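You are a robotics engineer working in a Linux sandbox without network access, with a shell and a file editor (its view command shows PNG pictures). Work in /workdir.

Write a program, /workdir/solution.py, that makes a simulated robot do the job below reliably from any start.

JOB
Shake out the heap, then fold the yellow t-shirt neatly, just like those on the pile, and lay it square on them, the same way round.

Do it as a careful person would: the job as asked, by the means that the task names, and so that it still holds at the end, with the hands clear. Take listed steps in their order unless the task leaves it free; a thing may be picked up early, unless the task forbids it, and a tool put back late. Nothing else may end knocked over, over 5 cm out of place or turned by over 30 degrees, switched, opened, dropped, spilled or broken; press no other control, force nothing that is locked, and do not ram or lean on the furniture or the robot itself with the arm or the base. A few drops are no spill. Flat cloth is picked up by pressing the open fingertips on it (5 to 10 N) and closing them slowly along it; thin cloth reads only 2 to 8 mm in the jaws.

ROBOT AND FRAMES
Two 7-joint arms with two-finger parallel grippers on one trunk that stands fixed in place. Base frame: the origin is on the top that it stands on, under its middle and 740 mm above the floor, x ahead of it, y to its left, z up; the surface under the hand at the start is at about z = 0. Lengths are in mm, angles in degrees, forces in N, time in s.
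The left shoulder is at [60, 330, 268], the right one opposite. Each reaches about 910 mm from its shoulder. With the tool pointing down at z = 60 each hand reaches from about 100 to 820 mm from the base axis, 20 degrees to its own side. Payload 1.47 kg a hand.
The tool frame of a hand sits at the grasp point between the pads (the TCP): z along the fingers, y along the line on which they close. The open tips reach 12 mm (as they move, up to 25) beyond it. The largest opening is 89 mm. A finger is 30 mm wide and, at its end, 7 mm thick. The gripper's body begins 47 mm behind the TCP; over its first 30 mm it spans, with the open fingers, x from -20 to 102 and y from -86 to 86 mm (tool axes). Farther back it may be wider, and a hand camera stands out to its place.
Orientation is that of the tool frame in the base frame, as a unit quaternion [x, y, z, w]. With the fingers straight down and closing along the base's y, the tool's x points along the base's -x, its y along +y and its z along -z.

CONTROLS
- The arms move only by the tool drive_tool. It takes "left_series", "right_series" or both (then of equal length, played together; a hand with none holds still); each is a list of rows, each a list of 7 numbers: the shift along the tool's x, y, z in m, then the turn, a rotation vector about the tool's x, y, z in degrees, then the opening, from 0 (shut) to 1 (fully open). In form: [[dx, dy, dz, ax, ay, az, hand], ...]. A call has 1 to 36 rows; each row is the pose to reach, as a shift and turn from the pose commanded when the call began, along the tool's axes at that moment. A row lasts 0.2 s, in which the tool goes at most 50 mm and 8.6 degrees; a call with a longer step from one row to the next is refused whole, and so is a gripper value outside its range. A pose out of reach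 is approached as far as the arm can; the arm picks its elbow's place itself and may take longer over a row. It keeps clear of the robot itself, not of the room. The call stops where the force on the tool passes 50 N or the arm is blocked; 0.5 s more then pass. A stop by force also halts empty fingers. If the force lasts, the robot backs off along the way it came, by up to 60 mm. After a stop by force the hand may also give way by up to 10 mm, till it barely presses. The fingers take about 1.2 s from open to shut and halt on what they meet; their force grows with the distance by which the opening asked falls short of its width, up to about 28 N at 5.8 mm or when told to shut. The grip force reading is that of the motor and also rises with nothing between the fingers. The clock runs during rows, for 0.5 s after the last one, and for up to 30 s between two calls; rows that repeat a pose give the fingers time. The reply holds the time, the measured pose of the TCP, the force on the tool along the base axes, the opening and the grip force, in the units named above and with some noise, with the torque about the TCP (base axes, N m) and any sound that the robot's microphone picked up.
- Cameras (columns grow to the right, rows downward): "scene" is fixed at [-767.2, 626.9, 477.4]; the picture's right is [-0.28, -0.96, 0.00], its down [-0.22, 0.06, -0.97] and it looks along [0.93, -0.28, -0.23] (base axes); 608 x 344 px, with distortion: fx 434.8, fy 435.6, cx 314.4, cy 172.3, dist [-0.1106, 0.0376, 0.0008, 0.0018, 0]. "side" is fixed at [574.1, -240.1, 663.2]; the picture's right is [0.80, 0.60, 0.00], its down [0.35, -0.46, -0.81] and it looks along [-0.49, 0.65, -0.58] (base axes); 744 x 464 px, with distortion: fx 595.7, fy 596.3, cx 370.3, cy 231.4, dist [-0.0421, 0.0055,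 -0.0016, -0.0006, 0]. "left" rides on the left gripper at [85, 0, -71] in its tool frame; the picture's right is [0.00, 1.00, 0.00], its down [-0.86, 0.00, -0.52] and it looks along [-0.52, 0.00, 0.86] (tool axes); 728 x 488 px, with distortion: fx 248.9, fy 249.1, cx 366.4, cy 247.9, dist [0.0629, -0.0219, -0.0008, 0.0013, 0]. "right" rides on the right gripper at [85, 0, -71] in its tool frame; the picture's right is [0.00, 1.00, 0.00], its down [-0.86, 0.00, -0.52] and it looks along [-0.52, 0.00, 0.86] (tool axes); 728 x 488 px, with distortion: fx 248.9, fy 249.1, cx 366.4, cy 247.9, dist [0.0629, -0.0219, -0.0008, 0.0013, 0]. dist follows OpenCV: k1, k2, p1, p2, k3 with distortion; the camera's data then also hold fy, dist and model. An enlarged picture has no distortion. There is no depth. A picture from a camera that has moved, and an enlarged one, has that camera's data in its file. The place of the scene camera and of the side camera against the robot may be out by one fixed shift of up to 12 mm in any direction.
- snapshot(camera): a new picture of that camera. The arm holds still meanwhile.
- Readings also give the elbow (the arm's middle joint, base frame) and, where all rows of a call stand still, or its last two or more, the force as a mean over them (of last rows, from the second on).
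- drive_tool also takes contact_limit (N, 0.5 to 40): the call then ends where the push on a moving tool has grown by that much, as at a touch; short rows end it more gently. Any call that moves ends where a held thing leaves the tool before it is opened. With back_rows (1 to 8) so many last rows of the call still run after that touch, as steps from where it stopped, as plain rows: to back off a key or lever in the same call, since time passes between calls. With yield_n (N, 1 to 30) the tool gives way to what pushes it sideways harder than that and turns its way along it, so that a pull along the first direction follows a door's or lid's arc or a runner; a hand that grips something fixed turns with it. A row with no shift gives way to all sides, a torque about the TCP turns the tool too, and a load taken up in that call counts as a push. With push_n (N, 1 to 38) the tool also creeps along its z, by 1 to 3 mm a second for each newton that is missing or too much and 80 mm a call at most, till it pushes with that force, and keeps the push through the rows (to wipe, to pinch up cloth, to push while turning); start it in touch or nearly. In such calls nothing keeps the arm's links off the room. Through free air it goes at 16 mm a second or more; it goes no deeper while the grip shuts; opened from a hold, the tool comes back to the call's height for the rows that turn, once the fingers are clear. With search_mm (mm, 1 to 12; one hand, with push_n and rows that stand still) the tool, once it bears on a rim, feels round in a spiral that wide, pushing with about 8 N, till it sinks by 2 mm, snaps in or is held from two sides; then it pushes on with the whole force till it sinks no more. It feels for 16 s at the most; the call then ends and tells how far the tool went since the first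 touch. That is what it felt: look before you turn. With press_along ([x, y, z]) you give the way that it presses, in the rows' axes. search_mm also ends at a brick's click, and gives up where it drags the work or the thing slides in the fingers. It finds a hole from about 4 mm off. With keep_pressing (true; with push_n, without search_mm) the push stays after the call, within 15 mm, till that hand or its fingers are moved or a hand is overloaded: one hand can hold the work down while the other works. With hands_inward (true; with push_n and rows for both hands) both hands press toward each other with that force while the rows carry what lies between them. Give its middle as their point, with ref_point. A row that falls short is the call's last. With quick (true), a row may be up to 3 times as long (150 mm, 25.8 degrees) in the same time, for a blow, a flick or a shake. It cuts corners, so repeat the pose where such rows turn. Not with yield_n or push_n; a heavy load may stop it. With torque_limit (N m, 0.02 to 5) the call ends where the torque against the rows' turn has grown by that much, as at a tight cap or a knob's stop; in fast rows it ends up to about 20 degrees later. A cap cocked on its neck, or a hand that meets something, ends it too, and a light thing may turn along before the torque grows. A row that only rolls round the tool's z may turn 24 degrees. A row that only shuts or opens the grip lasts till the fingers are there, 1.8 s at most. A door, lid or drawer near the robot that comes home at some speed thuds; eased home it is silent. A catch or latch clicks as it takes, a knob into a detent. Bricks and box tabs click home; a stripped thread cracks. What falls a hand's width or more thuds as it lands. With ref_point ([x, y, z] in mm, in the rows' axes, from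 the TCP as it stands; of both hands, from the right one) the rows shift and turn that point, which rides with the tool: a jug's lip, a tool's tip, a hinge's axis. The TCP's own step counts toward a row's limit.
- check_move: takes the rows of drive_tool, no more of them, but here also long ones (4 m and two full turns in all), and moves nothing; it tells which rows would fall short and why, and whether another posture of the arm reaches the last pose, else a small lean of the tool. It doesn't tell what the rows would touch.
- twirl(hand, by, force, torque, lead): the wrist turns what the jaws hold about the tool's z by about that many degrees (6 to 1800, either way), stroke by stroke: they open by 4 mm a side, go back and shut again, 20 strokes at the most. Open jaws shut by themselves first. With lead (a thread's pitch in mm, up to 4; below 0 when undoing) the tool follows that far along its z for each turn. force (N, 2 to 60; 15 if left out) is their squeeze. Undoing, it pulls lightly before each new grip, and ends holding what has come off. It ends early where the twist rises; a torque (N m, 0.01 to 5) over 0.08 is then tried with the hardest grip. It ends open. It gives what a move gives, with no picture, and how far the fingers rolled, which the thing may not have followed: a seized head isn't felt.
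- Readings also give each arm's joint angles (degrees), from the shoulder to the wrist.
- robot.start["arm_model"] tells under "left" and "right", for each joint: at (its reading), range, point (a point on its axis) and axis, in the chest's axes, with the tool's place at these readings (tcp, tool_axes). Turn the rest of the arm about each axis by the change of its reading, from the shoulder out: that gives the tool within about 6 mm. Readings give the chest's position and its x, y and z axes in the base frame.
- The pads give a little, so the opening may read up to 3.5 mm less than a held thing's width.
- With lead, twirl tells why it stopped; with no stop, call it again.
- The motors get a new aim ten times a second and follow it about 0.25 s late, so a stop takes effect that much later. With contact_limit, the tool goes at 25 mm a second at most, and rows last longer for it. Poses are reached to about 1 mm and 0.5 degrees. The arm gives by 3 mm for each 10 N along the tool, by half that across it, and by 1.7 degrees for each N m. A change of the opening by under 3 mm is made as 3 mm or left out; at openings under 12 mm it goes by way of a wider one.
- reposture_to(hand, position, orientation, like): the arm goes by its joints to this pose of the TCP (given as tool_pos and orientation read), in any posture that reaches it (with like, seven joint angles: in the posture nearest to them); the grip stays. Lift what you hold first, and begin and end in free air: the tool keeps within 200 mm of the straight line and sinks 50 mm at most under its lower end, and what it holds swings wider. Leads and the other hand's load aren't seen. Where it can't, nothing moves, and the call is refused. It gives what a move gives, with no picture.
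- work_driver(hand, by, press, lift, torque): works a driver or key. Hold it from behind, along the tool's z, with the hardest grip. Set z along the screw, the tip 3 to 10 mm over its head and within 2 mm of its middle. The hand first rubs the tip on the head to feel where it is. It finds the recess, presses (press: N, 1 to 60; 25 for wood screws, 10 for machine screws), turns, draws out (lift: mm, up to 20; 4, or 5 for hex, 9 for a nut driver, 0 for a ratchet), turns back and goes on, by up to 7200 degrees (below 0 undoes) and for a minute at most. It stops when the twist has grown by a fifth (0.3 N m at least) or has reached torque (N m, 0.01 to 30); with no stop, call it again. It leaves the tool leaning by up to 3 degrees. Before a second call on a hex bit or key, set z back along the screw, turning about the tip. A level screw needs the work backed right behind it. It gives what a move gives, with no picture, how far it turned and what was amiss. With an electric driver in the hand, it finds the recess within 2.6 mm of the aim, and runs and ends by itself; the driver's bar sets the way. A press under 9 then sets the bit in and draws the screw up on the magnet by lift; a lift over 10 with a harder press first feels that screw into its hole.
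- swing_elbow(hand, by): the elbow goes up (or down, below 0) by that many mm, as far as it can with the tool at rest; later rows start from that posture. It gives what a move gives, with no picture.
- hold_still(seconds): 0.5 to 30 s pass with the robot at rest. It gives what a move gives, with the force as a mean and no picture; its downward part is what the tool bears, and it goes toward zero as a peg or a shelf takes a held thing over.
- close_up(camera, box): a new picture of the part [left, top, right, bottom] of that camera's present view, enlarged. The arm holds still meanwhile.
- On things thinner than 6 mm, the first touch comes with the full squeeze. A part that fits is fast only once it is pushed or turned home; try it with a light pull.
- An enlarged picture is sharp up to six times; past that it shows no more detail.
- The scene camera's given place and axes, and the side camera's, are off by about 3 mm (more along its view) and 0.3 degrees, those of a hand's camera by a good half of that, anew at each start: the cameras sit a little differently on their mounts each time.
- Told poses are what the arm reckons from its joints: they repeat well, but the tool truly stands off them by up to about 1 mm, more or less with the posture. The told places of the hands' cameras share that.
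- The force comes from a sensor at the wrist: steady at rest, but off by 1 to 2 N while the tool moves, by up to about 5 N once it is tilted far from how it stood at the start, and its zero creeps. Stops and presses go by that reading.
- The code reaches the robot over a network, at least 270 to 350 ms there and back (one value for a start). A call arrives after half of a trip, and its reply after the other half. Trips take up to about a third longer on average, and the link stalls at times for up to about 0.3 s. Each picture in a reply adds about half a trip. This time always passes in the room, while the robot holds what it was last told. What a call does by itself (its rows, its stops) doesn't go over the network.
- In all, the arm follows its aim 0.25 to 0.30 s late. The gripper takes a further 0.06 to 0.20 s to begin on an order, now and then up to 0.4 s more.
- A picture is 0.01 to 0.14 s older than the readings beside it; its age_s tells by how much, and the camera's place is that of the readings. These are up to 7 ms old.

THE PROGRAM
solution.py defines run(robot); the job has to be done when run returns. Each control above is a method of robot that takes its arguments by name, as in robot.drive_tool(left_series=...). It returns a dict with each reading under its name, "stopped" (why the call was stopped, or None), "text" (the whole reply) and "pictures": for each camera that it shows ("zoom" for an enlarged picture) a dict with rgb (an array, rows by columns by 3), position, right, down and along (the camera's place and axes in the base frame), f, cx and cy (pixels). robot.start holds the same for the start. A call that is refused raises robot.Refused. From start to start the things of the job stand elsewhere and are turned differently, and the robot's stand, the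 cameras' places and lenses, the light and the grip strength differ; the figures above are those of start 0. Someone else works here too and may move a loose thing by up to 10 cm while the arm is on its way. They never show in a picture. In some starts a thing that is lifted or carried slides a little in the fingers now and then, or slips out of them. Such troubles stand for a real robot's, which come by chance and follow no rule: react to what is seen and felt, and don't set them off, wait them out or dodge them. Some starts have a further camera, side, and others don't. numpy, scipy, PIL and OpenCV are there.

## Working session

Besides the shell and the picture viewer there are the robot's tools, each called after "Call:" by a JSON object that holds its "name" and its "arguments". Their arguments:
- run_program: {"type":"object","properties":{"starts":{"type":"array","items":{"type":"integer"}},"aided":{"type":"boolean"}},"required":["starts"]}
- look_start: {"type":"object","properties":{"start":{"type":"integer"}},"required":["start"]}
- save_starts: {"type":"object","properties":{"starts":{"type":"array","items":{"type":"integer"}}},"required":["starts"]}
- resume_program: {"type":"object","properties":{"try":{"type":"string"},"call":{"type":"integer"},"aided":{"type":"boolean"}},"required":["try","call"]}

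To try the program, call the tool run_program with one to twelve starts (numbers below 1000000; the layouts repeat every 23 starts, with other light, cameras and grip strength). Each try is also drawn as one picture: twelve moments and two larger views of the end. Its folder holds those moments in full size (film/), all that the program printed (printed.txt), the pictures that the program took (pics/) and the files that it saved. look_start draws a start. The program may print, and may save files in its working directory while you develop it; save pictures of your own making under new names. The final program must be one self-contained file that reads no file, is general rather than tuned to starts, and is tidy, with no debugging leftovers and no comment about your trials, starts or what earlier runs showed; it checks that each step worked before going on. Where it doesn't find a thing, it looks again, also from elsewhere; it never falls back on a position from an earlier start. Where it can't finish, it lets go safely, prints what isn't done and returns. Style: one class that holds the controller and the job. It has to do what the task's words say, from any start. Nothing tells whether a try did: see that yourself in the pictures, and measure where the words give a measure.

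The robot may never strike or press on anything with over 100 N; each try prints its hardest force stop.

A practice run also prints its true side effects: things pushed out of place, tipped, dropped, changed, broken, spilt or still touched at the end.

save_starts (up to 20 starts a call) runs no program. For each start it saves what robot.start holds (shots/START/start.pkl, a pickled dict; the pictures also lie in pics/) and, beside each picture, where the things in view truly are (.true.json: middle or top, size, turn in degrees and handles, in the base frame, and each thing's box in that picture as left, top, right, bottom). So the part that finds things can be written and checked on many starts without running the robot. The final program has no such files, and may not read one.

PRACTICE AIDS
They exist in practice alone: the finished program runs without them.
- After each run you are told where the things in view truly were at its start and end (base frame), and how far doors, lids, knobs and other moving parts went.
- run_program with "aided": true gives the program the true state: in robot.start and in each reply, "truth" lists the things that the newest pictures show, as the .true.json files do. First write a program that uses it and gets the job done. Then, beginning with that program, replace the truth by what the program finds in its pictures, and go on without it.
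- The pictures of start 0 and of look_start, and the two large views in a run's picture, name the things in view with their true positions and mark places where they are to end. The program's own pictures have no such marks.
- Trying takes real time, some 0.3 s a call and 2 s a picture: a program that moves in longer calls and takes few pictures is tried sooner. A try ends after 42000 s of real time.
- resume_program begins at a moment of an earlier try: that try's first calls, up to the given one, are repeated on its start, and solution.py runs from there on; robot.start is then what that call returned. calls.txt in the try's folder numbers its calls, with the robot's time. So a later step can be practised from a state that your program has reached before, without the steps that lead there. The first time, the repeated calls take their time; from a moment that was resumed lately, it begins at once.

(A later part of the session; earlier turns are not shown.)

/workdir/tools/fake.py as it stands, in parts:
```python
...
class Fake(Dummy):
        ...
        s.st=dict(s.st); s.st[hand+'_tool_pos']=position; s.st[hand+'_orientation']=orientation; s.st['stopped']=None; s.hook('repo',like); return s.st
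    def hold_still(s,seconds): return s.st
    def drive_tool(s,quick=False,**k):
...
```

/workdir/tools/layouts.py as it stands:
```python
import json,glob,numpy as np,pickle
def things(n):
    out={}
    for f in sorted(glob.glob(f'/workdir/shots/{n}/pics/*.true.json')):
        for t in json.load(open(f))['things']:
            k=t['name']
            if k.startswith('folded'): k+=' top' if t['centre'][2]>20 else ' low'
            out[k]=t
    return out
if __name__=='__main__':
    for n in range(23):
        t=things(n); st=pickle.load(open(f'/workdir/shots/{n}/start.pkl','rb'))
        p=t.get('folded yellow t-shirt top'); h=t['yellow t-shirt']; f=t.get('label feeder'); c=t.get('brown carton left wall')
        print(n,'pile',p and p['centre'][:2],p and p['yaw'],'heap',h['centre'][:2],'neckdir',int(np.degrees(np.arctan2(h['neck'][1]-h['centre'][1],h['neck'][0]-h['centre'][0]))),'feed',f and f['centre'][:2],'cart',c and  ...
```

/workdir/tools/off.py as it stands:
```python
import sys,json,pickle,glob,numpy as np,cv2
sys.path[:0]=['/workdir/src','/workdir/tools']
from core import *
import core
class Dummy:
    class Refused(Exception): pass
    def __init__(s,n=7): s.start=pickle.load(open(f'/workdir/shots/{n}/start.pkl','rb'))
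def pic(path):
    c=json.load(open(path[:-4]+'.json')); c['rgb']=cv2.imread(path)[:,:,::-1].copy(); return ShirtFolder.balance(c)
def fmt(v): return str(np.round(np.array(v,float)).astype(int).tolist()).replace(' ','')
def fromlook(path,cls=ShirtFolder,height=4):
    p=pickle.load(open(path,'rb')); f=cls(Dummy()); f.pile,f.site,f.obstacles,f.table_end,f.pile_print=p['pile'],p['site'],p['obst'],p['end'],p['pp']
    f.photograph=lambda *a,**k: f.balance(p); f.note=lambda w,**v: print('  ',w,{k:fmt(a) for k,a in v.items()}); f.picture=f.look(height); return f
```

```bash
cd /workdir && sed -n 420,830p src/core.py
```

```text
                      {RIGHT: (spot(self.site, 60, -180, 480), (0, 0), self.site[2])})
        self.rise(idle)
        if carrier:
            self.park(idle[0])
            aside = -70 * (carrier == RIGHT)
            self.move(self.lifted(max(self.tip(carrier)[2], 150)),
                      {carrier: (spot(self.site, 10, aside - 110, 500), (0, 0), self.site[2])})
            self.move({carrier: (spot(self.site, 90, aside - 50, 380),)},
                      {carrier: (spot(self.site, 370, aside + 10, 20),)})
            self.last_held = [(self.tip(carrier)[:2], 0.4)]
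            self.release({carrier: heading(self.site[2])})

    def recover(self, setback):
        print(f"Setback: {setback}.")
        for _ in range(3):
            try:
                return self.set_down()
            except self.Setback as further:
                print(f"Setback: {further}.")
        raise self.Setback("the hands could not be freed")

    # ---------------------------------------------------------------- seeing

    def photograph(self, x, y, box=(126, 4, 606, 330)):
        """A picture taken by the left hand from above (x, y)."""
        self.park(RIGHT)
        self.travel({LEFT: self.goal(LEFT, (x - 62, y, 380), (12, 0), 0)})
        if self.width(LEFT) < FULL_OPENING - 5:
            self.nudge({LEFT: (0, 0, 0)}, opening=FULL_OPENING)
        return self.balance(self.call("close_up", camera=LEFT, box=list(box))["pictures"]["zoom"])

    @staticmethod
    def balance(picture):
        rgb = cv2.GaussianBlur(picture["rgb"].astype(np.float32), (0, 0), 0.8) + 1
        plain = rgb[rgb[..., 2] > 0.7 * rgb[..., 1]]
        picture["balanced"] = rgb / np.median(plain, axis=0)
        return picture

    @staticmethod
    def top_view(picture, height):
        """Colours (the table's being 1) on the level plane at that height; 0 where unseen."""
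        lens = [[picture["f"], 0, picture["cx"]], [0, picture["f"], picture["cy"]], [0, 0, 1]]
        axes = np.array([picture["right"], picture["down"], picture["along"]])
        plane = np.c_[np.eye(3)[:, :2], np.append(MAP_CORNER, height) - picture["position"]]
        return cv2.warpPerspective(picture["balanced"], lens @ axes @ plane, MAP_SIZE,
                                   flags=cv2.INTER_LINEAR | cv2.WARP_INVERSE_MAP)

    @staticmethod
    def blobs(mask, least, neck=3):
        """Outlines of the patches of at least that area, parted at narrow necks; largest first."""
        kernel = cv2.getStructuringElement(cv2.MORPH_ELLIPSE, (neck, neck))
        mask = cv2.morphologyEx(mask.astype(np.uint8), cv2.MORPH_OPEN, kernel)
        contours, _ = cv2.findContours(mask, cv2.RETR_EXTERNAL, cv2.CHAIN_APPROX_NONE)
        return [contour[:, 0] + MAP_CORNER.astype(np.int32)
                for contour in sorted(contours, key=cv2.contourArea, reverse=True)
                if cv2.contourArea(contour) >= least]

    @staticmethod
    def trace(outline):
        """An outline smoothed, anticlockwise and in steps of 1 mm."""
        points = gaussian_filter1d(outline[::-1].astype(float), 1.5, axis=0, mode="wrap")
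        way = np.cumsum(length(points - np.roll(points, 1, axis=0)))
        return np.column_stack([np.interp(np.arange(way[-1]), way, values, period=way[-1])
                                for values in points.T])

    @staticmethod
    def sample(image, points):
        return map_coordinates(image, np.moveaxis(points - MAP_CORNER, -1, 0)[::-1], order=1)

    @staticmethod
    def paint(*outlines):
        mask = np.zeros(MAP_SIZE[::-1], np.uint8)
        for outline in outlines:
            cv2.fillPoly(mask, [np.round(outline - MAP_CORNER).astype(np.int32)], 1)
        return mask > 0

    @staticmethod
    def pixels(mask):
        return np.argwhere(mask)[:, ::-1] + MAP_CORNER

    def cloth_mask(self, view):
        red, green, blue = np.moveaxis(view, -1, 0)
        yellow = (blue < 0.52 * green) & (red < 1.75 * green) & (green > 0.08)
        return self.paint(*self.blobs(yellow, 300))

    def find_prints(self, view):
        """Frames of the house prints in a view, each heading from walls to roof."""
        red, green, _ = np.moveaxis(view, -1, 0)
        cloth = self.cloth_mask(view)
        roofs, walls = ([self.pixels(self.paint(cv2.convexHull(blob)[:, 0])).mean(axis=0)
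                         for blob in self.blobs(cloth & ink, 700)]
                        for ink in (red < 0.95 * green, red > 1.65 * green))
        return [np.append((roof + wall) / 2, bearing(roof - wall))
                for roof in roofs for wall in walls if length(roof - wall) < 60]

    def print_near(self, picture, height, point, radius):
        near = [mark for mark in self.find_prints(self.top_view(picture, height))
                if length(mark[:2] - point[:2]) < radius]
        return min(near, key=lambda mark: length(mark[:2] - point[:2]), default=None)

    @staticmethod
    def edge(points, stations, side):
        """The second coordinate of an outline's edge on one side, at values of the first."""
        return side * np.array([(side * points[np.abs(points[:, 0] - station) < 1.5, 1])
                                .max(initial=-1e3) for station in stations])

    @staticmethod
    def rectangle(outline, way):
        """Frame and half sizes of the tightest rectangle, heading as near as it can that way."""
        angle = cv2.minAreaRect(outline.astype(np.float32))[2]
        frame = np.array([0, 0, way + (angle - way + 45) % 90 - 45])
        points = to_frame(frame, outline)
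        low, high = points.min(axis=0), points.max(axis=0)
        return np.append(to_base(frame, (low + high) / 2), frame[2]), (high - low) / 2

    def find_table_end(self, view):
        """The far and the left edge of the table, from the dark gap before each wall."""
        grey = view.mean(axis=2) * ~binary_dilation(self.cloth_mask(view) | (view[..., 1] == 0), iterations=4)
        x0, y0 = -MAP_CORNER
        bands = grey[y0 + 150:y0 + 480].T, grey[:, x0 + 350:x0 + 650]
        ends = []
        for band, offset, nearest in zip(bands, (x0, y0), (600, 480)):
            profile = np.array([np.median(line[line > 0.1]) if (line > 0.1).mean() > 0.2 else 9
                                for line in band[offset + nearest:]])
            depth = np.where(profile < 9, 1 - profile / grey_closing(profile, 41), 0)
            if depth.max() < 0.08:
                raise self.Setback("the table's edges were not found")
            ends.append(nearest + np.flatnonzero(depth > 0.8 * depth.max()).mean())
        return np.array(ends)

    def find_obstacles(self, view):
        """Boxes round the dark things, taken as tall, and the coloured ones, taken as flat."""
        red, green, blue = np.moveaxis(view, -1, 0)
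        x, y = self.table_end - 15
        table = self.paint(np.array([(230, -400), (x, -400), (x, y), (230, y)]))
        table &= (green > 0) & ~self.cloth_mask(view)
        dark = self.blobs(table & (view.mean(axis=2) < 0.57), 2500, neck=7)
        shadow = (4, 11)
        boxes = [self.rectangle(blob, 0) for blob in dark]
        tall = [(frame, half - shadow, 78) for frame, half in boxes if half.min() > 42]
        labels = [(frame - (28, 0, 0), np.maximum(half - (0, 22), 1), height)
                  for frame, half, height in tall]
        flat = [(*self.rectangle(blob, 0), 8)
                for blob in self.blobs(table & (blue < 0.7 * red), 8000, neck=21)]
        return tall + labels + flat

    def find_pile(self):
        """Look from place to place for the neat rectangle of cloth with a print on it."""
        far, left = self.table_end
        for x, y in ((380, left - 330), (480, left - 250), (380, left - 550), (480, left - 450)):
            picture = self.photograph(x, y)
            view = self.top_view(picture, 40)
            for blob in self.blobs(self.cloth_mask(view), 20000, neck=41):
                for mark in self.find_prints(view):
                    frame, half = self.rectangle(blob, mark[2])
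                    neat = cv2.contourArea(blob) > 0.82 * 4 * half.prod() and half.max() < 160
                    if neat and length(to_frame(frame, mark[:2])) < 60:
                        return frame
        raise self.Setback("the pile was not found")

    def photograph_pile(self, frame):
        return self.photograph(max(frame[0] + 60, 300), min(frame[1] - 20, self.table_end[1] - 170))

    def measure_pile(self):
        """Height from the parallax of the print between two views, outline from above."""
        frame = self.find_pile()
        pictures = self.photograph(max(frame[0] + 60, 340), frame[1] - 250), self.photograph_pile(frame)
        marks = [self.print_near(picture, 40, frame, 130) for picture in pictures]
        if any(mark is None for mark in marks):
            raise self.Setback("the print on the pile was not found")
        slopes = [(mark[:2] - picture["position"][:2]) / (40 - picture["position"][2])
                  for mark, picture in zip(marks, pictures)]
        closing, miss = slopes[0] - slopes[1], marks[1][:2] - marks[0][:2]
        height = 40 + closing @ miss / (closing @ closing)
        mark = self.print_near(pictures[1], height, frame, 130)
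        if mark is None or not 5 < height < 150 or length(miss - (height - 40) * closing) > 6:
            raise self.Setback("the two views of the pile disagree")
        blob = min(self.blobs(self.cloth_mask(self.top_view(pictures[1], height)), 20000, neck=15),
                   key=lambda blob: length(blob.mean(axis=0) - mark[:2]))
        frame, half = self.rectangle(blob, mark[2])
        if half.max() > 160:
            raise self.Setback("the pile's outline is not clear")
        self.pile, self.pile_print = (frame, half, height), mark

    def follow_pile(self, picture, least):
        """Move the pile's box with its print if that has moved by more than the least."""
        frame, half, height = self.pile
        mark = self.print_near(picture, height, self.pile_print, 125)
        if mark is None or length(mark[:2] - self.pile_print[:2]) < least:
            return
        centre = to_base(mark, to_frame(self.pile_print, frame[:2]))
        frame = np.append(centre, frame[2] + wrap(mark[2] - self.pile_print[2]))
        self.pile, self.pile_print = (frame, half, height), mark
        self.site = self.choose_site()

    def choose_site(self):
        """The frame, from collar to hem, in which the spread shirt has the most room."""
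        half = HEM_WIDTH / 2
        body = [(u, side * (half - (SHIRT_LENGTH - u) / 20))
                for u in np.linspace(40, SHIRT_LENGTH, 14) for side in np.linspace(-1, 1, 7)]
        sleeves = [(u, side * 195) for u in (70, 110, 150) for side in (-1, 1)]
        marks = body + sleeves + [(-15, 134), (75, 150)]
        origins = np.array(list(itertools.product(range(180, 271, 10), range(-50, 351, 5))))
        best = -np.inf, None
        for angle in range(-10, 36, 2):
            points = origins[:, None] + to_base(np.array([0, 0, angle]), marks)
            cloth, hanger, sleeve = points[:, :-2], points[:, -2], points[:, -1]
            low = np.concatenate([cloth, np.zeros_like(cloth[..., :1])], axis=-1)
            gaps = np.min([box_gap((frame, half, 1e3), low) + 20 * (height < 20)
                           for frame, half, height in self.obstacles + [self.pile]], axis=0)
            gaps = np.minimum(gaps, (self.table_end - (35, 60) - cloth).min(axis=-1))
            gap = gaps.min(axis=1)
            score = np.minimum(gap, 10) + np.minimum(gap, 30) / 4 - abs(angle - 9) / 2
            score -= np.maximum(140 - length(hanger - SHOULDER[LEFT][:2]), 0) / 2
            score -= np.maximum(length(sleeve - SHOULDER[RIGHT][:2]) - 700, 0) / 8
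            score -= np.abs(origins[:, 0] - 220) / 20
            if score.max() > best[0]:
                best = score.max(), np.append(origins[score.argmax()], angle)
        return best[1].astype(float)

    def survey(self):
        """Find the walls, what stands on the table, the pile and a site to work on."""
        self.park(RIGHT)
        tip, rotation = self.pose(LEFT)
        if tip[1] > 300 and rotation.apply([1, 0, 0])[0] < 0:
            self.glide([{LEFT: (np.array([400.0, 260, 370]), tool_rotation((0, 0), 135), FULL_OPENING)}])
        for x, y in ((520, 250), (550, 320), (480, 180)):
            try:
                view = self.top_view(self.photograph(x, y, box=(40, 0, 690, 290)), 0)
                self.table_end = self.find_table_end(view)
                self.obstacles = self.find_obstacles(view)
                self.measure_pile()
                self.site = self.choose_site()
                return
            except self.Setback as setback:
                failure = setback
        raise failure

    def find_shirt(self, picture, height):
        """Take the largest patch of cloth beside the pile as the shirt; False if there is none."""
        self.follow_pile(picture, least=12)
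        frame, half, top = self.pile
        corners = to_base(frame, (half + 6) * [(1, 1), (1, -1), (-1, -1), (-1, 1)])
        eye = np.array(picture["position"])
        hidden = np.concatenate([eye[:2] + (corners - eye[:2]) * (eye[2] - height) / (eye[2] - z)
                                 for z in (0, top)])
        view = self.top_view(picture, height)
        cloth = self.cloth_mask(view) & ~self.paint(cv2.convexHull(hidden.astype(np.float32))[:, 0])
        patches = self.blobs(cloth, 9000, neck=5)
        if patches:
            self.outline, self.shirt = self.trace(patches[0]), self.paint(patches[0])
            red, green, _ = np.moveaxis(view, -1, 0)
            self.shade = np.log(red + green + 0.01)
            self.shirt_print = (self.shirt & (red < 0.95 * green)).sum() > 300
            self.prints = self.find_prints(view * self.shirt[..., None])
        return bool(patches)

    def look(self, height=4.0):
        """Update the shirt's mask, outline and print from above the site."""
        x, y = self.table_end[0] - 235, to_base(self.site, (260, 0))[1]
        for place in ((x, y), (x - 100, y), (x, y - 200), (x, self.table_end[1] - 170)):
            picture = self.photograph(*place)
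            if self.find_shirt(picture, height):
                middle = (self.outline[:, 1].min() + self.outline[:, 1].max()) / 2
                if abs(middle - place[1]) > 85:
                    picture = self.photograph(place[0], min(middle, self.table_end[1] - 170))
                    self.find_shirt(picture, height)
                return picture
        raise self.Setback("the shirt was not found")

    def find_stitching(self):
        """For each point of the outline, how dark a thin line runs a hem's depth inside it."""
        along = np.roll(self.outline, -10, axis=0) - np.roll(self.outline, 10, axis=0)
        along /= length(along)[:, None]
        axes = np.stack([along, along[:, ::-1] * (-1, 1)], axis=1)
        steps, depths = np.meshgrid(np.arange(-12, 13, 2), np.arange(7, 25))
        darkness = []
        for slant in np.linspace(-0.16, 0.16, 5):
            patch = np.einsum("dsi,nij->ndsj", np.dstack([steps, depths + slant * steps]), axes)
            shade = self.sample(self.shade, self.outline[:, None, None] + patch)
            outer, line, inner = shade[:, :-8], shade[:, 4:-4], shade[:, 8:]
            darkness.append(np.quantile((outer + inner) / 2 - line, 0.25, axis=2)
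                            - np.abs((outer - inner).mean(axis=2)) / 2)
        return np.max(darkness, axis=(0, 2))

    def find_corners(self, stitching):
        """The outline's tips, each with its chance of being a bare corner of hem or sleeve."""
        count = len(self.outline)
        ahead, behind = (np.roll(self.outline, step, axis=0) - self.outline for step in (-22, 22))
        turn = np.degrees(np.angle(-(ahead @ (1, 1j)) / (behind @ (1, 1j))))
        peaks = find_peaks(np.tile(turn, 3), height=42, distance=25)[0] - count
        detail = cv2.GaussianBlur(self.shade, (0, 0), 1) - cv2.GaussianBlur(self.shade, (0, 0), 2.5)
        corners = []
        for index in peaks[(peaks >= 0) & (peaks < count)]:
            point = self.outline[index]
            edges = [(index + way * np.arange(6, 36)) % count for way in (1, -1)]
            hemmed, plain = sorted(edges, key=lambda edge: -stitching[edge[10:20]].max())
            ways = np.array([self.outline[edge[-1]] - point for edge in (hemmed, plain)])
            ways /= length(ways)[:, None]
            bent = sum(np.sqrt(np.linalg.eigvalsh(np.cov(self.outline[edge].T))[0] + 1e-9)
                       for edge in edges)
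            field = np.array(list(itertools.product(range(8, 44, 2), range(20, 48, 2))))
            rough = self.sample(detail, point + field @ ways).std()
            chance = (np.interp(stitching[hemmed[10:20]].max(), (0.02, 0.07, 0.17, 0.25), (0, 1, 1, 0.3))
                      * np.interp(np.degrees(np.arccos(ways[0] @ ways[1])), (45, 78, 108, 150), (0, 1, 1, 0))
                      * np.interp(bent, (0.8, 3), (1, 0.2)) * np.interp(rough, (0.015, 0.04), (1, 0.3)))
            grip = np.append(point + 24 * heading(bearing(ways.sum(axis=0))), 0)
            corners.append(SimpleNamespace(index=index, point=point, grip=grip, chance=chance, held=False))
        corners = [corner for corner in corners
                   if all(length(corner.grip[:2] - point) > 12 for point in self.missed)]
        for point, chance in self.last_held:
            near = [corner for corner in corners if length(corner.grip[:2] - point) < 60]
            for corner in near:
                corner.held = True
            if near:
                corner = max(near, key=lambda corner: corner.chance + turn[corner.index] / 180)
                corner.chance = max(corner.chance, chance)
        return corners

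    def hem_odds(self, stitching, first, second):
        """Log odds that the outline from one corner on to another is the hem; whether it is face up."""
        count = len(self.outline)
        run = (first.index + np.arange((second.index - first.index) % count)) % count
        span = length(second.point - first.point)
        if not 215 < span < 350 or len(run) > 1.3 * span:
            return -np.inf, False
        frame = np.append((first.point + second.point) / 2, bearing(second.point - first.point) + 90)
        points = to_frame(frame, self.outline)
        odds = (8 * (stitching[run] > 0.04).mean() - np.abs(points[run, 0]).max() / 6.5
                - abs(span - HEM_WIDTH) / 45 - 3)
        for corner, way in ((first, -1), (second, 1)):
            u, v = points[(corner.index + way * np.arange(10, 200)) % count].T
            odds += 3 * (np.abs(span / 2 + way * v - u / 20) < 8 + u / 5).mean()
        face_up = False
        for mark in self.prints:
            along = heading(mark[2] - frame[2])[0]
            in_place = length(to_frame(frame, mark[:2]) - (HEM_TO_PRINT, 0)) < 60
            odds += 2.5 * (along > 0.9 and in_place) - 3 * (abs(along) < 0.7)
            face_up = along > 0.7
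        return odds, face_up

    def measure_flat(self):
        """Frame (collar to hem), length and flaw of the shirt as spread on the site; 1 is a fault."""
        points = to_frame(self.site, self.outline)
        stations = points[:, 0].max() - np.arange(40, 191, 10)
        sides = np.array([self.edge(points, stations, side) for side in (1, -1)])
        axis = np.polyfit(stations, sides.mean(axis=0), 1)
        hull = cv2.convexHull(points.astype(np.float32))[:, 0]
        collar = min(zip(hull, np.roll(hull, 1, axis=0)),
                     key=lambda ends: length(np.mean(ends, axis=0) - (points[:, 0].min(), axis[1]))
                     - min(length(ends[0] - ends[1]), 100))
        neck = np.mean(collar, axis=0)
        waist = np.array([stations[4], np.polyval(axis, stations[4])])
        frame = np.append(to_base(self.site, neck), self.site[2] + bearing(waist - neck))
        points = to_frame(frame, self.outline)
        size = np.median(self.edge(points[:, ::-1], range(-120, 121, 20), 1))
        shoulders = np.array([self.edge(points[:, ::-1], side * np.arange(60, 116, 5), -1)
                              for side in (1, -1)])
        sleeves = points[points[:, 0] < 200, 1]
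        flaws = dict(
            size=abs(size - SHIRT_LENGTH) / 25,
            hem=abs(HEM_WIDTH - 5 - (sides[0] - sides[1])[:3].mean()) / 25,
            sides=max(np.abs(side - np.polyval(np.polyfit(stations, side, 1), stations)).max()
                      for side in sides) / 11,
            neck=abs(neck[1] - np.polyval(axis, neck[0])) / 28,
            collar=abs(length(collar[0] - collar[1]) - 102) / 35,
            skew=np.abs(shoulders[0] - shoulders[1]).mean() / 15,
            slope=(shoulders.max() - 25) / 22,
            sleeves=(178 - min(sleeves.max(initial=0), -sleeves.min(initial=0))) / 28)
        detail = cv2.GaussianBlur(self.shade, (0, 0), 2) - cv2.GaussianBlur(self.shade, (0, 0), 7)
        back = to_base(frame, list(itertools.product(range(70, 360, 3), range(-85, 86, 3))))
        self.note("flat", frame=frame, length=size, crease=100 * np.quantile(np.abs(self.sample(detail, back)), 0.985), **flaws)
        return frame, size, max(flaws.values())

    def note(self, what, **values):
        pass

    # ---------------------------------------------------------------- shaking out

    def pair_effort(self, pair):
        """How hard it is for both hands together to take a pair {hand: corner}."""
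        if abs(wrap(bearing(pair[LEFT].point - pair[RIGHT].point) - 80)) > 105:
            return np.inf
        grips = self.ridge_grips(pair)
        poses = self.plan(grips, level=True)
        return max(self.choose_lean(hand, grips[hand], self.spheres(other, *poses[other])[0][0], True)[1]
                   for hand, other in OTHER.items())

    def choose_hem(self, stitching, corners):
        """The hem's corners {hand: corner} if they show, so that the shirt lands on its face if it can."""
        rated = [(*self.hem_odds(stitching, *ends), ends) for ends in itertools.permutations(corners, 2)]
        odds, face_up, ends = max(rated, key=lambda rating: rating[0], default=(-np.inf, False, None))
        self.note("hem odds", odds=max(odds, -9), up=face_up)
        if odds < -0.7:
            return None
        ends = ends if face_up else ends[::-1]
        pairs = dict(zip(HANDS, ends)), dict(zip(HANDS, ends[::-1]))
        return next((pair for pair in pairs if self.pair_effort(pair) < 110), None)

    def choose_pair(self, corners):
        """The two corners {hand: corner} best to hang the shirt from, if any."""
        held = [corner for corner in corners if corner.held]
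        if len(self.last_held) == 1 and held:
            lowest = max(corners, key=lambda corner: length(corner.point - held[0].point))
            if length(lowest.point - held[0].point) > SHIRT_LENGTH:
                lowest.chance = max(lowest.chance, 0.35)
        best = 0.0, None
        for left, right in itertools.permutations(corners, 2):
            span = length(left.point - right.point)
            worse, better = sorted((left.chance, right.chance))
            if span < 200 or worse < 0.3 or left.held and right.held:
```

```bash
cd /workdir && sed -n 830,1250p src/core.py
```

```text
            if span < 200 or worse < 0.3 or left.held and right.held:
                continue
            pair = {LEFT: left, RIGHT: right}
            effort = self.pair_effort(pair)
            score = worse + better / 3 - (span > 400) / 4 - (effort / 90)**2
            if score > best[0] and effort < 100:
                best = score, pair
        return best[1]

    def choose_corner(self, corners):
        """A corner in easy reach that hung free the last time, if there is one."""
        def worth(corner):
            effort = self.choose_lean(LEFT, self.single_grip(corner.grip), level=True)[1]
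            away = min((length(corner.point - point) for point, _ in self.last_held), default=0)
            return corner.chance - corner.held + away / 1000 - (effort / 90)**2

        best = max(corners, key=worth, default=None)
        return best if best and worth(best) > -0.3 else None

    def shoulder_pair(self, frame):
        points = to_frame(frame, self.outline)[:, ::-1]
        grips = {hand: spot(frame, self.edge(points, [115 * side], -1)[0] + 22, 112 * side, 0)
                 for hand, side in SIDE.items()}
        return {hand: SimpleNamespace(point=grip[:2], grip=grip, chance=0.0) for hand, grip in grips.items()}

    def ridge_grips(self, pair):
        way = 80 + wrap(bearing(pair[LEFT].point - pair[RIGHT].point) - 80)
        return {hand: self.choose_grip(hand, pair[hand].grip, way + np.array([0, -45, 45, -90, 90]))
                for hand in HANDS}

    def pinch_pair(self, pair):
        """Pinch two corners; return the cameras' headings for when the ridge lies across the site."""
        grips = self.ridge_grips(pair)
        self.pinch(grips, opening=36)
        turn = wrap(self.site[2] + 90 - bearing(pair[LEFT].point - pair[RIGHT].point))
        return {hand: min(grips[hand][2] + turn, self.site[2] + 90) for hand in HANDS}

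    def single_grip(self, point):
        return self.choose_grip(LEFT, point, (0, 30, -30, 60, -60, 90, -90))

    def lifted(self, height):
        return {hand: (np.append(self.tip(hand)[:2], height),) for hand in sorted(self.held)}

    def heap_middle(self):
        depths = cv2.distanceTransform(self.shirt.astype(np.uint8), cv2.DIST_L2, 5)[self.shirt]
        points = np.c_[self.pixels(self.shirt), 0 * depths]
        room = [box_gap(box, points) for box in self.obstacles + [self.pile]]
        room += [*(self.table_end - points[:, :2]).T]
        room += [4 * length(points[:, :2] - point) for point in self.missed]
        return points[(depths + np.minimum(np.min(room, axis=0), 90)).argmax()]

    def shake_heap(self, point):
        """Lift the shirt at a point, shake it and draw it out."""
        self.pinch({LEFT: self.single_grip(point)}, opening=50, feel=True)
        self.move(self.lifted(300), {LEFT: (spot(self.site, 390, 25, 500), (0, 0), 0)})
        self.shake()
        self.move({LEFT: (spot(self.site, 400, 25, 400),)}, {LEFT: (spot(self.site, 10, -60, 30),)})
        self.last_held = [(self.tip(LEFT)[:2], 0.0)]
        self.release()

    def shake_by_corner(self, corner):
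        """Hang the shirt from one corner, shake it and draw it out at full length."""
        self.pinch({LEFT: self.single_grip(corner.grip)})
        self.move(self.lifted(200), {LEFT: (spot(self.site, -10, -150, 560), (0, 0), 0)})
        self.shake()
        self.move({LEFT: (spot(self.site, -30, -160, 510),)}, {LEFT: (spot(self.site, 90, -50, 410),)},
                  {LEFT: (spot(self.site, 415, 55, 20),)})
        self.last_held = [(self.tip(LEFT)[:2], max(0.85 * corner.chance, 0.32))]
        self.release({LEFT: heading(self.site[2])})

    def shake_by_pair(self, pair, most=440):
        """Hang the shirt from two corners, shake it and lay it down toward the robot."""
        cameras = self.pinch_pair(pair)
        span = min(length(self.tip(LEFT) - self.tip(RIGHT)), 400)

        def across(u, z, shift=0):
            sides = {LEFT: min(shift + span / 2, 165 + u / 4), RIGHT: shift - span / 2}
            return {hand: (spot(self.site, u, v, z), (0, 0), cameras[hand]) for hand, v in sides.items()}

        self.move(self.lifted(200), across(320, 460, 20))
        span = self.stretch(most)
        self.shake()
        self.move(across(410, 450, 30), across(405, 410, 30), pace=40)
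        self.call("swing_elbow", hand=LEFT, by=30)
        self.move(across(280, 285, 20), across(np.interp(span, (330, 420), (20, 95)), 25), pace=40)
        trust = 0.85 if span > 230 else 0.3
        self.last_held = [(self.tip(hand)[:2], trust * pair[hand].chance) for hand in HANDS]
        self.release({hand: -heading(self.site[2]) for hand in HANDS})

    def shake_by_hem(self, pair):
        """Hang the shirt from the hem's corners, shake it and lay it flat on the site, collar first."""
        cameras = self.pinch_pair(pair)
        span = length(pair[LEFT].grip - pair[RIGHT].grip) - 4

        def across(u, z, lean=0):
            return {hand: (spot(self.site, u, SIDE[hand] * span / 2, z),
                           lean * heading(self.site[2]), cameras[hand]) for hand in HANDS}

        self.move(self.lifted(70), across(170, 310), across(70, 480, -10))
        if span < HEM_WIDTH - 56:
            span = self.stretch(HEM_WIDTH - 42)
        self.shake()
        self.move(across(-15, 425, -20), across(20, 370, -15), across(350, 62), pace=35)
        self.move(across(393, 10, 10), pace=20)
        self.last_held = [(self.tip(hand)[:2], 0.7 * max(pair[hand].chance, 0.5)) for hand in HANDS]
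        self.release({hand: heading(self.site[2]) for hand in HANDS})

    def pinch_side(self, frame, size, side):
        """Pinch the flat shirt at the hem and the sleeve of one side; return where, as (u, |v|)."""
        points = to_frame(frame, self.outline) * (1, side)
        self.pinch({hand: self.choose_grip(hand, spot(frame, u, side * (self.edge(points, [u], 1)[0] - 15), 0),
                                           frame[2] + np.array(turns))
                    for hand, u, turns in ((LEFT, size - 28, [0, 30]), (RIGHT, 114, [0, 25, 50]))},
                   opening=36, slide={hand: -14 * side * heading(frame[2] + 90) for hand in HANDS})
        return {hand: to_frame(frame, self.tip(hand)[:2]) * (1, side) for hand in HANDS}

    def turn_over(self, frame, size):
        """Hang the flat shirt from its right side and lay it on its face."""
        holds = self.pinch_side(frame, size, -1)
        across = heading(self.site[2] + 90)

        def along(v, z, slope, lean=0):
            """The hem's corner at v and z; the sleeve farther out along cloth of that slope."""
            return {hand: (spot(self.site, u - 5, v + (out - holds[LEFT][1]) * heading(slope)[0],
                                z + (out - holds[LEFT][1]) * heading(slope)[1]), lean * across, self.site[2])
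                    for hand, (u, out) in holds.items()}

        self.move(along(-110, 90, 160), along(-50, 230, 110), along(-80, 430, 90))
        self.shake()
        self.move(along(-175, 375, 90), along(-160, 290, 80), along(30, 130, 40, -10), pace=35)
        self.move(along(holds[LEFT][1] + 4, 12, 0, -15), pace=25)
        self.last_held = [(self.tip(LEFT)[:2], 0.9)]
        self.release({hand: across for hand in HANDS})

    def spread(self):
        """Shake the shirt out until it lies flat on its face; return its frame and length."""
        hem_runs, leeway = 0, 1.0
        for _ in range(40):
            self.look()
            frame, size, flaw = self.measure_flat()
            if flaw < leeway and not self.shirt_print:
                return frame, size
            stitching = self.find_stitching()
            corners = self.find_corners(stitching)
            self.note("corners", corners=corners, hem="", stitching=stitching)
            laid_out, runs, hem_runs = flaw < (2.2 if hem_runs else 1.0), hem_runs, 0
            try:
                if not self.last_held:
                    self.shake_heap(self.heap_middle())
                elif laid_out and self.shirt_print:
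                    self.turn_over(frame, size)
                elif laid_out:
                    leeway += 0.15
                    self.shake_by_pair(self.shoulder_pair(frame), most=0)
                elif runs < 2 and (pair := self.choose_hem(stitching, corners)):
                    self.shake_by_hem(pair)
                    hem_runs = runs + 1
                elif pair := self.choose_pair(corners):
                    self.shake_by_pair(pair)
                elif corner := self.choose_corner(corners):
                    self.shake_by_corner(corner)
                else:
                    self.shake_heap(self.heap_middle())
            except self.Setback as setback:
                self.recover(setback)
        raise self.Setback("the shirt would not lie flat")

    # ---------------------------------------------------------------- folding

    def fold_side(self, frame, size, side, half):
        """Peel one side with its sleeve over, low, so that the fold rolls in to half a width."""
        holds = self.pinch_side(frame, size, side)
        outward = side * heading(frame[2] + 90)
        # The bend takes up cloth, and fingers set askew hold it further in.
        folds = {hand: half + bend + askew * (self.aim[hand][1] - frame[2])
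                 for hand, bend, askew in ((LEFT, 1, 0.1), (RIGHT, -2, 0.55))}

        def peeled(part, z, lean):
            return {hand: (spot(frame, u, side * (v - 2 * part * (v - folds[hand])), z), lean * outward)
                    for hand, (u, v) in holds.items()}

        self.move(peeled(0.04, 26, 10), peeled(0.2, 42, 30), peeled(0.45, 48, 45), peeled(0.7, 45, 50),
                  peeled(0.92, 34, 50), peeled(1, 18, 45), pace=20)
        self.release({hand: -outward for hand in HANDS})

    def check_side(self, frame, size, side, half):
        self.look()
        edge = side * self.edge(to_frame(frame, self.outline), np.linspace(60, size - 25, 14), side)
        self.note("edges", side=side, edge=edge)
        if np.abs(edge - half).max() > 22:
            raise self.Setback("a side did not fold in straight")

    def measure_strip(self, frame):
        """Frame (collar to hem) and length of the shirt with its sides turned in."""
        points = to_frame(frame, self.outline)
        low, high = points[:, 0].min(), points[:, 0].max()
        stations = np.linspace(low + 50, high - 25, 12)
        left, right = (self.edge(points, stations, side) for side in (1, -1))
        self.note("strip", low=low, high=high, left=left, right=right)
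        slope, offset = np.polyfit(stations, (left + right) / 2, 1)
        origin = to_base(frame, (low, offset + slope * low))
        return np.append(origin, frame[2] + bearing((1, slope))), high - low

    def fold_in_half(self, frame, size, top):
        """Lift the collar end with both flaps and lay it over the hem, so that the top layer is that long."""
        points = to_frame(frame, self.outline)
        ahead = heading(frame[2])
        inward = {hand: -side * heading(frame[2] + 90) for hand, side in SIDE.items()}
        grips = {}
        for hand, side in SIDE.items():
            u, v = points[(side * points[:, 1] - 0.9 * points[:, 0]).argmax()]
            grips[hand] = self.choose_grip(hand, spot(frame, u + 9, side * max(side * v - 12, 66), 0),
                                           frame[2] + side * np.array([70, 55]), 7 * inward[hand])
        self.pinch(grips, opening=46, slide={hand: 21 * ahead for hand in HANDS})
        holds = {hand: to_frame(frame, self.tip(hand)[:2]) for hand in HANDS}

        def across(collar, z, lean, way):
            return {hand: (spot(frame, collar + way * u, v, z), 7 * inward[hand] - lean * ahead)
                    for hand, (u, v) in holds.items()}

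        self.move(across(-10, 60, 5, 1), across(-28, 140, 10, 1), across(-38, 200, 10, 1), pace=30)
        collar = self.find_dragged_hem(frame) + 2 * top - size + 36
        self.move(across(collar - 160, 180, 20, -1), across(collar - 102, 148, 27, -1),
                  across(collar - 46, 94, 33, -1), across(collar - 14, 50, 40, -1), pace=30)
        self.move(across(collar - 5, 24, 42, -1), pace=12)
        self.release({hand: ahead for hand in HANDS})

    def find_dragged_hem(self, frame):
        """How far along the frame the hem lies while the collar end is held up."""
        picture = self.call("close_up", camera=LEFT, box=[0, 0, 728, 488])["pictures"]["zoom"]
        cloth = self.cloth_mask(self.top_view(self.balance(picture), 6))
        points = to_frame(frame, self.pixels(cloth))
        points = points[(np.abs(points[:, 1]) < 60) & (points[:, 0] < SHIRT_LENGTH)]
        hem = np.median(self.edge(points[:, ::-1], range(-50, 51, 10), 1))
        self.note("hem", u=hem)
        if not 150 < hem < 340:
            raise self.Setback("the hem was not seen")
        return hem

    def fold(self, frame, size):
        """Turn both sides in, flatten the sleeves and fold the strip in half."""
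        top, width = 2 * self.pile[1] + (8, 9)
        for side in (-1, 1):
            self.fold_side(frame, size, side, width / 2)
            self.check_side(frame, size, side, width / 2)
        strip, size = self.measure_strip(frame)
        self.pat(strip, [(u, v) for v, way in ((-55, 1), (0, -1), (55, 1)) for u in (165, 130, 95)[::way]]
                 + [(size - 30, v) for v in (50, -50)])
        self.fold_in_half(strip, size, top)

    # ---------------------------------------------------------------- stacking

    def square_up(self, outline, way):
        """Frame and half sizes of a folded shirt by the run of its sides, and how far anything juts."""
        frame, half = self.rectangle(outline, way)
        for _ in range(3):
            points = to_frame(frame, outline)
            along, across = np.linspace(-0.75, 0.55, 12) * half[0], np.linspace(-0.6, 0.6, 9) * half[1]
            left, right = (self.edge(points, along, side) for side in (1, -1))
            near = self.edge(points[:, ::-1], across, -1)
            tilt = (np.polyfit(along, left + right, 1)[0] - np.polyfit(across, near, 1)[0]) / 3
            low = np.array([np.median(near), np.median(right)])
            high = np.array([points[:, 0].max(), np.median(left)])
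            frame = np.append(to_base(frame, (low + high) / 2), frame[2] + bearing((1, tilt)))
            half = (high - low) / 2
        return frame, half, (np.abs(to_frame(frame, outline)) - half).max()

    def measure_package(self, leeway):
        """Frame (fold to collar) and half sizes of the folded shirt, and its print in that frame."""
        picture = self.look(height=12)
        mark = self.print_near(picture, 22, self.outline.mean(axis=0), 80)
        if mark is None:
            raise self.Setback("the folded shirt does not show its print")
        frame, half, jut = self.square_up(self.outline, mark[2])
        mark = np.append(to_frame(frame, mark[:2]), wrap(mark[2] - frame[2]))
        misfit = 2 * (half - self.pile[1]) - (15, 12)
        flaws = dict(length=abs(misfit[0]) / 20, width=abs(misfit[1]) / 21, jut=jut / 15,
                     fill=(1 - self.shirt.sum() / (4 * half.prod())) / 0.13,
                     middle=abs(mark[1]) / 18, turn=abs(mark[2]) / 11)
        self.note("package", frame=frame, size=2 * half, mark=mark, **flaws)
        if max(flaws.values()) > leeway:
            raise self.Setback("the shirt is not folded like those on the pile")
        return frame, half, mark

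    def stack(self, frame, half):
        """Carry the folded shirt by its sides, near the fold, and lay it on the pile, collar first."""
        self.follow_pile(self.photograph_pile(self.pile[0]), least=4)
        pile, _, height = self.pile
        pile = np.append(to_base(pile, (0, -4)), pile[2])
        station = 78 - half[0]
        points = to_frame(frame, self.outline)
        edges = {hand: abs(self.edge(points, [station], SIDE[hand])[0]) for hand in HANDS}
        inward = {hand: -SIDE[hand] * heading(frame[2] + 90) for hand in HANDS}
        self.pinch({hand: self.choose_grip(hand, spot(frame, station, SIDE[hand] * (edges[hand] - 4), 0),
                                           (frame[2],), 15 * inward[hand]) for hand in HANDS},
                   opening=48, slide={hand: 20 * inward[hand] for hand in HANDS})
        holds = {hand: to_frame(frame, self.tip(hand)[:2]) for hand in HANDS}

        def over(place, ahead, z, slack=0):
            return {hand: (spot(place, u + ahead, v - SIDE[hand] * slack, z),
                           -15 * SIDE[hand] * heading(place[2] + 90), place[2])
                    for hand, (u, v) in holds.items()}

        self.move(over(frame, 5, 70, 1), over(frame, 20, height + 150, 2), pace=25)
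        self.on_pile = True
        self.move(over(pile, 75, height + 150, 2), pace=30)
        self.move(over(pile, 75, height + 115, 2), over(pile, 40, height + 75, 1),
                  over(pile, 0, height + 42), over(pile, -22, height + 26), pace=15)
        self.move(over(pile, 11, height + 20, -2), pace=10)
        self.release({hand: SIDE[hand] * heading(pile[2] + 90) for hand in HANDS}, opening=32)
        self.pat(pile, [(u, v) for v, way in ((-55, 1), (0, -1), (55, 1))
                        for u in (45, 5, -35, -85)[::way]], height)

    def check_stack(self, mark):
        """See that the shirt's print lies where it belongs and that nothing juts over the pile."""
        pile, half, height = self.pile
        picture = self.photograph_pile(pile)
        seen = self.print_near(picture, height + 28, pile, 80)
        blobs = self.blobs(self.cloth_mask(self.top_view(picture, height + 18)), 20000)
        if seen is None or not blobs:
            raise self.Setback("the shirt does not lie face up on the pile")
        points = to_frame(pile, blobs[0])
        jut = np.r_[points.max(axis=0) - half, -points.min(axis=0) - half] - 5
        shift, turn = to_frame(pile, seen[:2]) - mark[:2], wrap(seen[2] - pile[2] - mark[2])
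        self.note("placed", jut=jut, shift=shift, turn=turn)
        if jut.max() > 24 or length(shift) > 24 or abs(turn) > 12:
            raise self.Setback("the shirt does not lie square on the pile")

    # ---------------------------------------------------------------- the job

    def take_back(self):
        """Lift a shirt that went on the pile badly off it again."""
        pile, _, height = self.pile
        if not self.find_shirt(self.photograph(pile[0] + 60, pile[1] - 150), 4):
            self.shake_heap(spot(pile, 0, 0, height))
        self.on_pile = False

    def attempt(self, leeway):
        if self.on_pile:
            self.take_back()
        self.fold(*self.spread())
        frame, half, mark = self.measure_package(leeway)
        self.stack(frame, half)
        self.check_stack(mark)

    def run(self):
        try:
            self.survey()
            for leeway in np.linspace(1, 1.5, 6):
                try:
                    self.attempt(leeway)
                    print("The shirt lies folded on the pile.")
                    return
                except self.Setback as setback:
                    self.recover(setback)
            print("Not done: the shirt does not lie neatly folded on the pile.")
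        except self.Setback as setback:
            print(f"Not done, the shirt is not on the pile: {setback}.")


def run(robot):
    ShirtFolder(robot).run()
```

```bash
cd /workdir && sed -i 's/    def hold_still(s,seconds): return s.st/    def hold_still(s,seconds): return s.st\n    def swing_elbow(s,**k): return s.st/' tools/fake.py && time python3 tools/fake.py 0,5,12,19
```

```text
0 site [220,265,10] pile [235,574,8]
 heap  21s cpu0.4 apart 332 room   3 own  84 reach 187-622 lean 15 j6  22 j7  36 p  0/ 0 | room   3 own 192 reach 371-371 lean  0 j6  83 j7   6 p  0/ 0 
 tip   22s cpu0.4 apart 310 room   3 own 229 reach 397-597 lean 20 j6  16 j7  55 p  0/ 0 | room   3 own 192 reach 371-371 lean  0 j6  83 j7   6 p  0/ 0 
 diag  27s cpu0.9 apart  28 room   3 own 107 reach 186-626 lean 11 j6  27 j7  75 p  0/ 0 | room   3 own 192 reach 371-628 lean 42 j6  36 j7  61 p  0/ 0 
 slv   30s cpu0.9 apart  75 room   3 own  65 reach 184-626 lean 21 j6  27 j7 143 p 21/ 3 | room   3 own 192 reach 371-627 lean 42 j6  36 j7 147 p 18/ 4 
 hemL  26s cpu0.9 apart  19 room   3 own 156 reach 363-527 lean 20 j6  22 j7  86 p  0/ 0 | room   3 own 192 reach 371-628 lean 34 j6  37 j7  58 p 20/11 
 hemR   2s cpu0.2 apart  30 room   3 own 346 reach 447-465 lean  0 j6  48 j7  61 p -1/-1 | room   3 own 192 reach 371-454 lean  0 j6  47 j7  55 p -1/-1 !!no room for the left hand
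 hemN  25s cpu0.9 apart 105 room   3 own  52 reach 186-527 lean 25 j6  22 j7  17 p 25/ 1 | room   3 own 192 reach 371-627 lean 25 j6  34 j7  58 p  0/ 0 
 hem   25s cpu0.9 apart 110 room   3 own 156 reach 370-527 lean 20 j6  22 j7  85 p  0/ 0 | room  -1 own 192 reach 371-628 lean 35 j6  32 j7  49 p 35/ 6 
 turn  24s cpu0.8 apart  29 room   3 own 329 reach 453-619 lean 15 j6  41 j7  56 p  0/ 0 | room   3 own 192 reach 371-625 lean 36 j6  28 j7  63 p  0/ 0 
 right 15s cpu0.6 apart  21 room   3 own 329 reach 439-515 lean 50 j6  31 j7  56 p  0/ 0 | room   3 own 192 reach 371-628 lean 37 j6  38 j7  39 p  0/ 0 
 left  15s cpu0.5 apart  28 room   3 own 313 reach 439-513 lean 50 j6  38 j7  26 p  0/ 0 | room   3 own 192 reach 371-625 lean 50 j6  -8 j7  15 p 29/ 0 
 half  19s cpu0.6 apart  24 room   3 own  58 reach 178-545 lean 43 j6  44 j7  58 p 28/ 3 | room   3 own 192 reach 371-628 lean 29 j6  30 j7 127 p  7/ 2 
 stack 44s cpu1.0 apart  33 room   3 own 102 reach 184-410 lean 16 j6  26 j7  66 p 15/15 | room   3 own 192 reach 371-629 lean 46 j6  -3 j7  71 p 34/14 
5 site [240,165,10] pile [318,478,2]
 heap  22s cpu0.4 apart 266 room   3 own  87 reach 183-628 lean 18 j6  28 j7  48 p 10/ 0 | room   3 own 192 reach 371-371 lean  0 j6  83 j7   6 p  0/ 0 
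 tip   23s cpu0.4 apart 208 room   3 own 269 reach 401-620 lean 30 j6  -0 j7  61 p  0/ 0 | room   3 own 192 reach 371-371 lean  0 j6  83 j7   6 p  0/ 0 
 diag  27s cpu0.9 apart  63 room   3 own  90 reach 186-627 lean 20 j6  19 j7  93 p 16/ 2 | room   3 own 192 reach 341-627 lean 35 j6  31 j7  69 p  0/ 0 
 slv   29s cpu0.9 apart  55 room   3 own  19 reach 186-627 lean 22 j6  34 j7 168 p 22/ 1 | room   3 own 192 reach 341-627 lean 35 j6  31 j7 109 p  5/ 2 
 hemL  26s cpu1.0 apart  11 room   3 own 161 reach 364-529 lean 20 j6  22 j7 104 p  0/ 0 | room   3 own 192 reach 371-628 lean 25 j6  35 j7  65 p  0/ 0 
 hemR   2s cpu0.2 apart  68 room   3 own 363 reach 502-505 lean  0 j6  53 j7  85 p -1/-1 | room   3 own 192 reach 354-375 lean  0 j6  43 j7  49 p -1/-1 !!no room for the left hand
 hemN  25s cpu1.0 apart  81 room   3 own  25 reach 185-529 lean 25 j6  22 j7 168 p 25/ 1 | room   3 own 192 reach 338-627 lean 20 j6  27 j7  65 p  0/ 0 
 hem   26s cpu0.9 apart  81 room   3 own 161 reach 374-529 lean 20 j6  22 j7 104 p  0/ 0 | room   3 own 192 reach 371-627 lean 20 j6  48 j7 153 p 15/ 3 
 turn  24s cpu0.9 apart  25 room   3 own 313 reach 440-610 lean 20 j6  16 j7  37 p 20/ 3 | room   3 own 192 reach 352-628 lean 30 j6  15 j7  62 p 11/ 2 
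 right 16s cpu0.6 apart  10 room   3 own 322 reach 430-522 lean 53 j6   0 j7  37 p 20/ 3 | room   3 own 192 reach 352-624 lean 51 j6  15 j7  42 p 11/ 2 
 left  15s cpu0.6 apart  20 room   3 own 312 reach 439-534 lean 49 j6  38 j7  34 p  0/ 0 | room   3 own 192 reach 371-623 lean 50 j6 -16 j7  37 p  7/ 1 
 half  19s cpu0.6 apart  15 room   3 own  85 reach 179-533 lean 41 j6  38 j7  82 p 30/ 1 | room   3 own 192 reach 371-626 lean 31 j6  24 j7 120 p  7/ 2 
 stack 44s cpu1.1 apart  45 room   3 own  85 reach 188-398 lean 15 j6  20 j7  48 p 15/15 | room  -2 own 192 reach 371-628 lean 25 j6  17 j7  71 p 16/ 7 
12 site [180,20,18] pile [371,363,8]
 heap  21s cpu0.4 apart 168 room   3 own 167 reach 214-624 lean 14 j6  22 j7  68 p  0/ 0 | room   3 own 192 reach 371-371 lean  0 j6  83 j7   6 p  0/ 0 
 tip   22s cpu0.4 apart  91 room   3 own 290 reach 404-628 lean 16 j6  33 j7  72 p  0/ 0 | room   3 own 192 reach 371-371 lean  0 j6  83 j7   6 p  0/ 0 
 diag  26s cpu0.9 apart 143 room   2 own  43 reach 185-578 lean 21 j6  36 j7 145 p  0/ 0 | room   3 own 154 reach 236-628 lean 21 j6  23 j7  82 p  0/ 0 
 slv   31s cpu0.9 apart  29 room -53 own  53 reach 185-578 lean 29 j6  46 j7 152 p 25/ 2 | room   3 own 154 reach 236-628 lean 21 j6  27 j7 121 p  0/ 0 
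 hemL  26s cpu0.9 apart  11 room -11 own 127 reach 286-528 lean 40 j6  17 j7 147 p  0/ 0 | room   3 own 192 reach 371-575 lean 20 j6  33 j7  75 p  0/ 0 
 hemR   2s cpu0.2 apart  75 room   3 own 401 reach 519-545 lean  0 j6  54 j7  33 p -1/-1 | room   3 own 149 reach 232-371 lean  0 j6  45 j7  28 p -1/-1 !!no room for the left hand
 hemN  26s cpu0.9 apart  13 room -11 own  88 reach 202-528 lean 40 j6  16 j7 149 p 22/ 0 | room   3 own 153 reach 197-575 lean 20 j6  22 j7  75 p  0/ 0 
 hem   25s cpu0.9 apart  49 room -11 own 126 reach 318-528 lean 40 j6  16 j7 147 p  0/ 0 | room   3 own 192 reach 371-589 lean 20 j6  33 j7  76 p  0/ 0 
 turn  24s cpu0.8 apart  25 room   3 own 265 reach 334-627 lean 15 j6  21 j7  83 p  0/ 0 | room   3 own 173 reach 284-555 lean 15 j6  24 j7  59 p  0/ 0 
 right 15s cpu0.6 apart  40 room   3 own 280 reach 369-555 lean 50 j6 -12 j7  83 p  0/ 0 | room   3 own 173 reach 284-499 lean 50 j6  24 j7  36 p  0/ 0 
 left  15s cpu0.6 apart  37 room   3 own 295 reach 372-567 lean 50 j6  30 j7  57 p  0/ 0 | room   3 own 192 reach 283-496 lean 50 j6 -18 j7  54 p  0/ 0 
 half  19s cpu0.6 apart   6 room   3 own 103 reach 189-476 lean 43 j6  25 j7 153 p  4/ 2 | room   3 own 177 reach 234-625 lean 37 j6  17 j7 106 p  7/ 2 
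 stack 44s cpu1.1 apart  45 room   3 own  87 reach 183-402 lean 15 j6   7 j7  42 p 15/15 | room   3 own 192 reach 316-619 lean 20 j6   5 j7  56 p 20/17 
19 site [220,70,10] pile [367,390,2]
 heap  21s cpu0.4 apart 193 room   3 own 206 reach 264-623 lean 18 j6  23 j7  60 p  0/ 0 | room   3 own 192 reach 371-371 lean  0 j6  83 j7   6 p  0/ 0 
 tip   22s cpu0.4 apart 125 room   3 own 299 reach 434-621 lean 20 j6  18 j7  70 p  0/ 0 | room   3 own 192 reach 371-371 lean  0 j6  83 j7   6 p  0/ 0 
 diag  26s cpu0.9 apart 110 room   3 own  96 reach 185-615 lean 10 j6  36 j7 119 p  0/ 0 | room   3 own 189 reach 265-626 lean 25 j6  25 j7  76 p  0/ 0 
 slv   29s cpu0.8 apart  54 room   3 own  53 reach 185-615 lean 18 j6  36 j7 152 p 18/ 4 | room   3 own 189 reach 265-626 lean 25 j6  28 j7 112 p  0/ 0 
 hemL  26s cpu0.9 apart  11 room   3 own 156 reach 351-528 lean 25 j6  21 j7 124 p  0/ 0 | room   3 own 192 reach 371-597 lean 20 j6  37 j7  69 p  0/ 0 
 hemR  27s cpu0.9 apart  39 room  -6 own 176 reach 367-553 lean 50 j6   6 j7  47 p 35/ 1 | room   3 own 192 reach 254-597 lean 20 j6  23 j7  69 p  0/ 0 
 hemN  26s cpu0.8 apart  45 room   2 own  64 reach 190-528 lean 25 j6  21 j7 155 p 21/ 1 | room   3 own 192 reach 247-597 lean 20 j6  22 j7  70 p  0/ 0 
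 hem   25s cpu0.8 apart  92 room   3 own 155 reach 366-528 lean 25 j6  21 j7 124 p  0/ 0 | room   3 own 192 reach 371-597 lean 20 j6  37 j7  26 p  7/ 1 
 turn  24s cpu0.8 apart  27 room   3 own 314 reach 417-624 lean 18 j6  30 j7  75 p  0/ 0 | room   3 own 188 reach 316-616 lean 20 j6  26 j7  64 p  0/ 0 
 right 15s cpu0.5 apart  17 room   3 own 339 reach 438-588 lean 50 j6   6 j7  75 p  0/ 0 | room   3 own 188 reach 316-561 lean 50 j6  26 j7  39 p  0/ 0 
 left  15s cpu0.5 apart  26 room   3 own 316 reach 440-595 lean 50 j6  36 j7  47 p  0/ 0 | room   3 own 192 reach 318-548 lean 50 j6 -22 j7  61 p  5/ 1 
 half  19s cpu0.6 apart   1 room   3 own 130 reach 197-529 lean 43 j6  29 j7 132 p  8/ 0 | room   3 own 192 reach 266-622 lean 34 j6  12 j7 115 p 12/ 5 
 stack 44s cpu0.9 apart  36 room   3 own 101 reach 196-402 lean 15 j6  14 j7  25 p 15/15 | room  -1 own 192 reach 371-626 lean 15 j6  23 j7  65 p 15/15 
real	0m41.756s
user	0m38.803s
sys	0m3.112s
```

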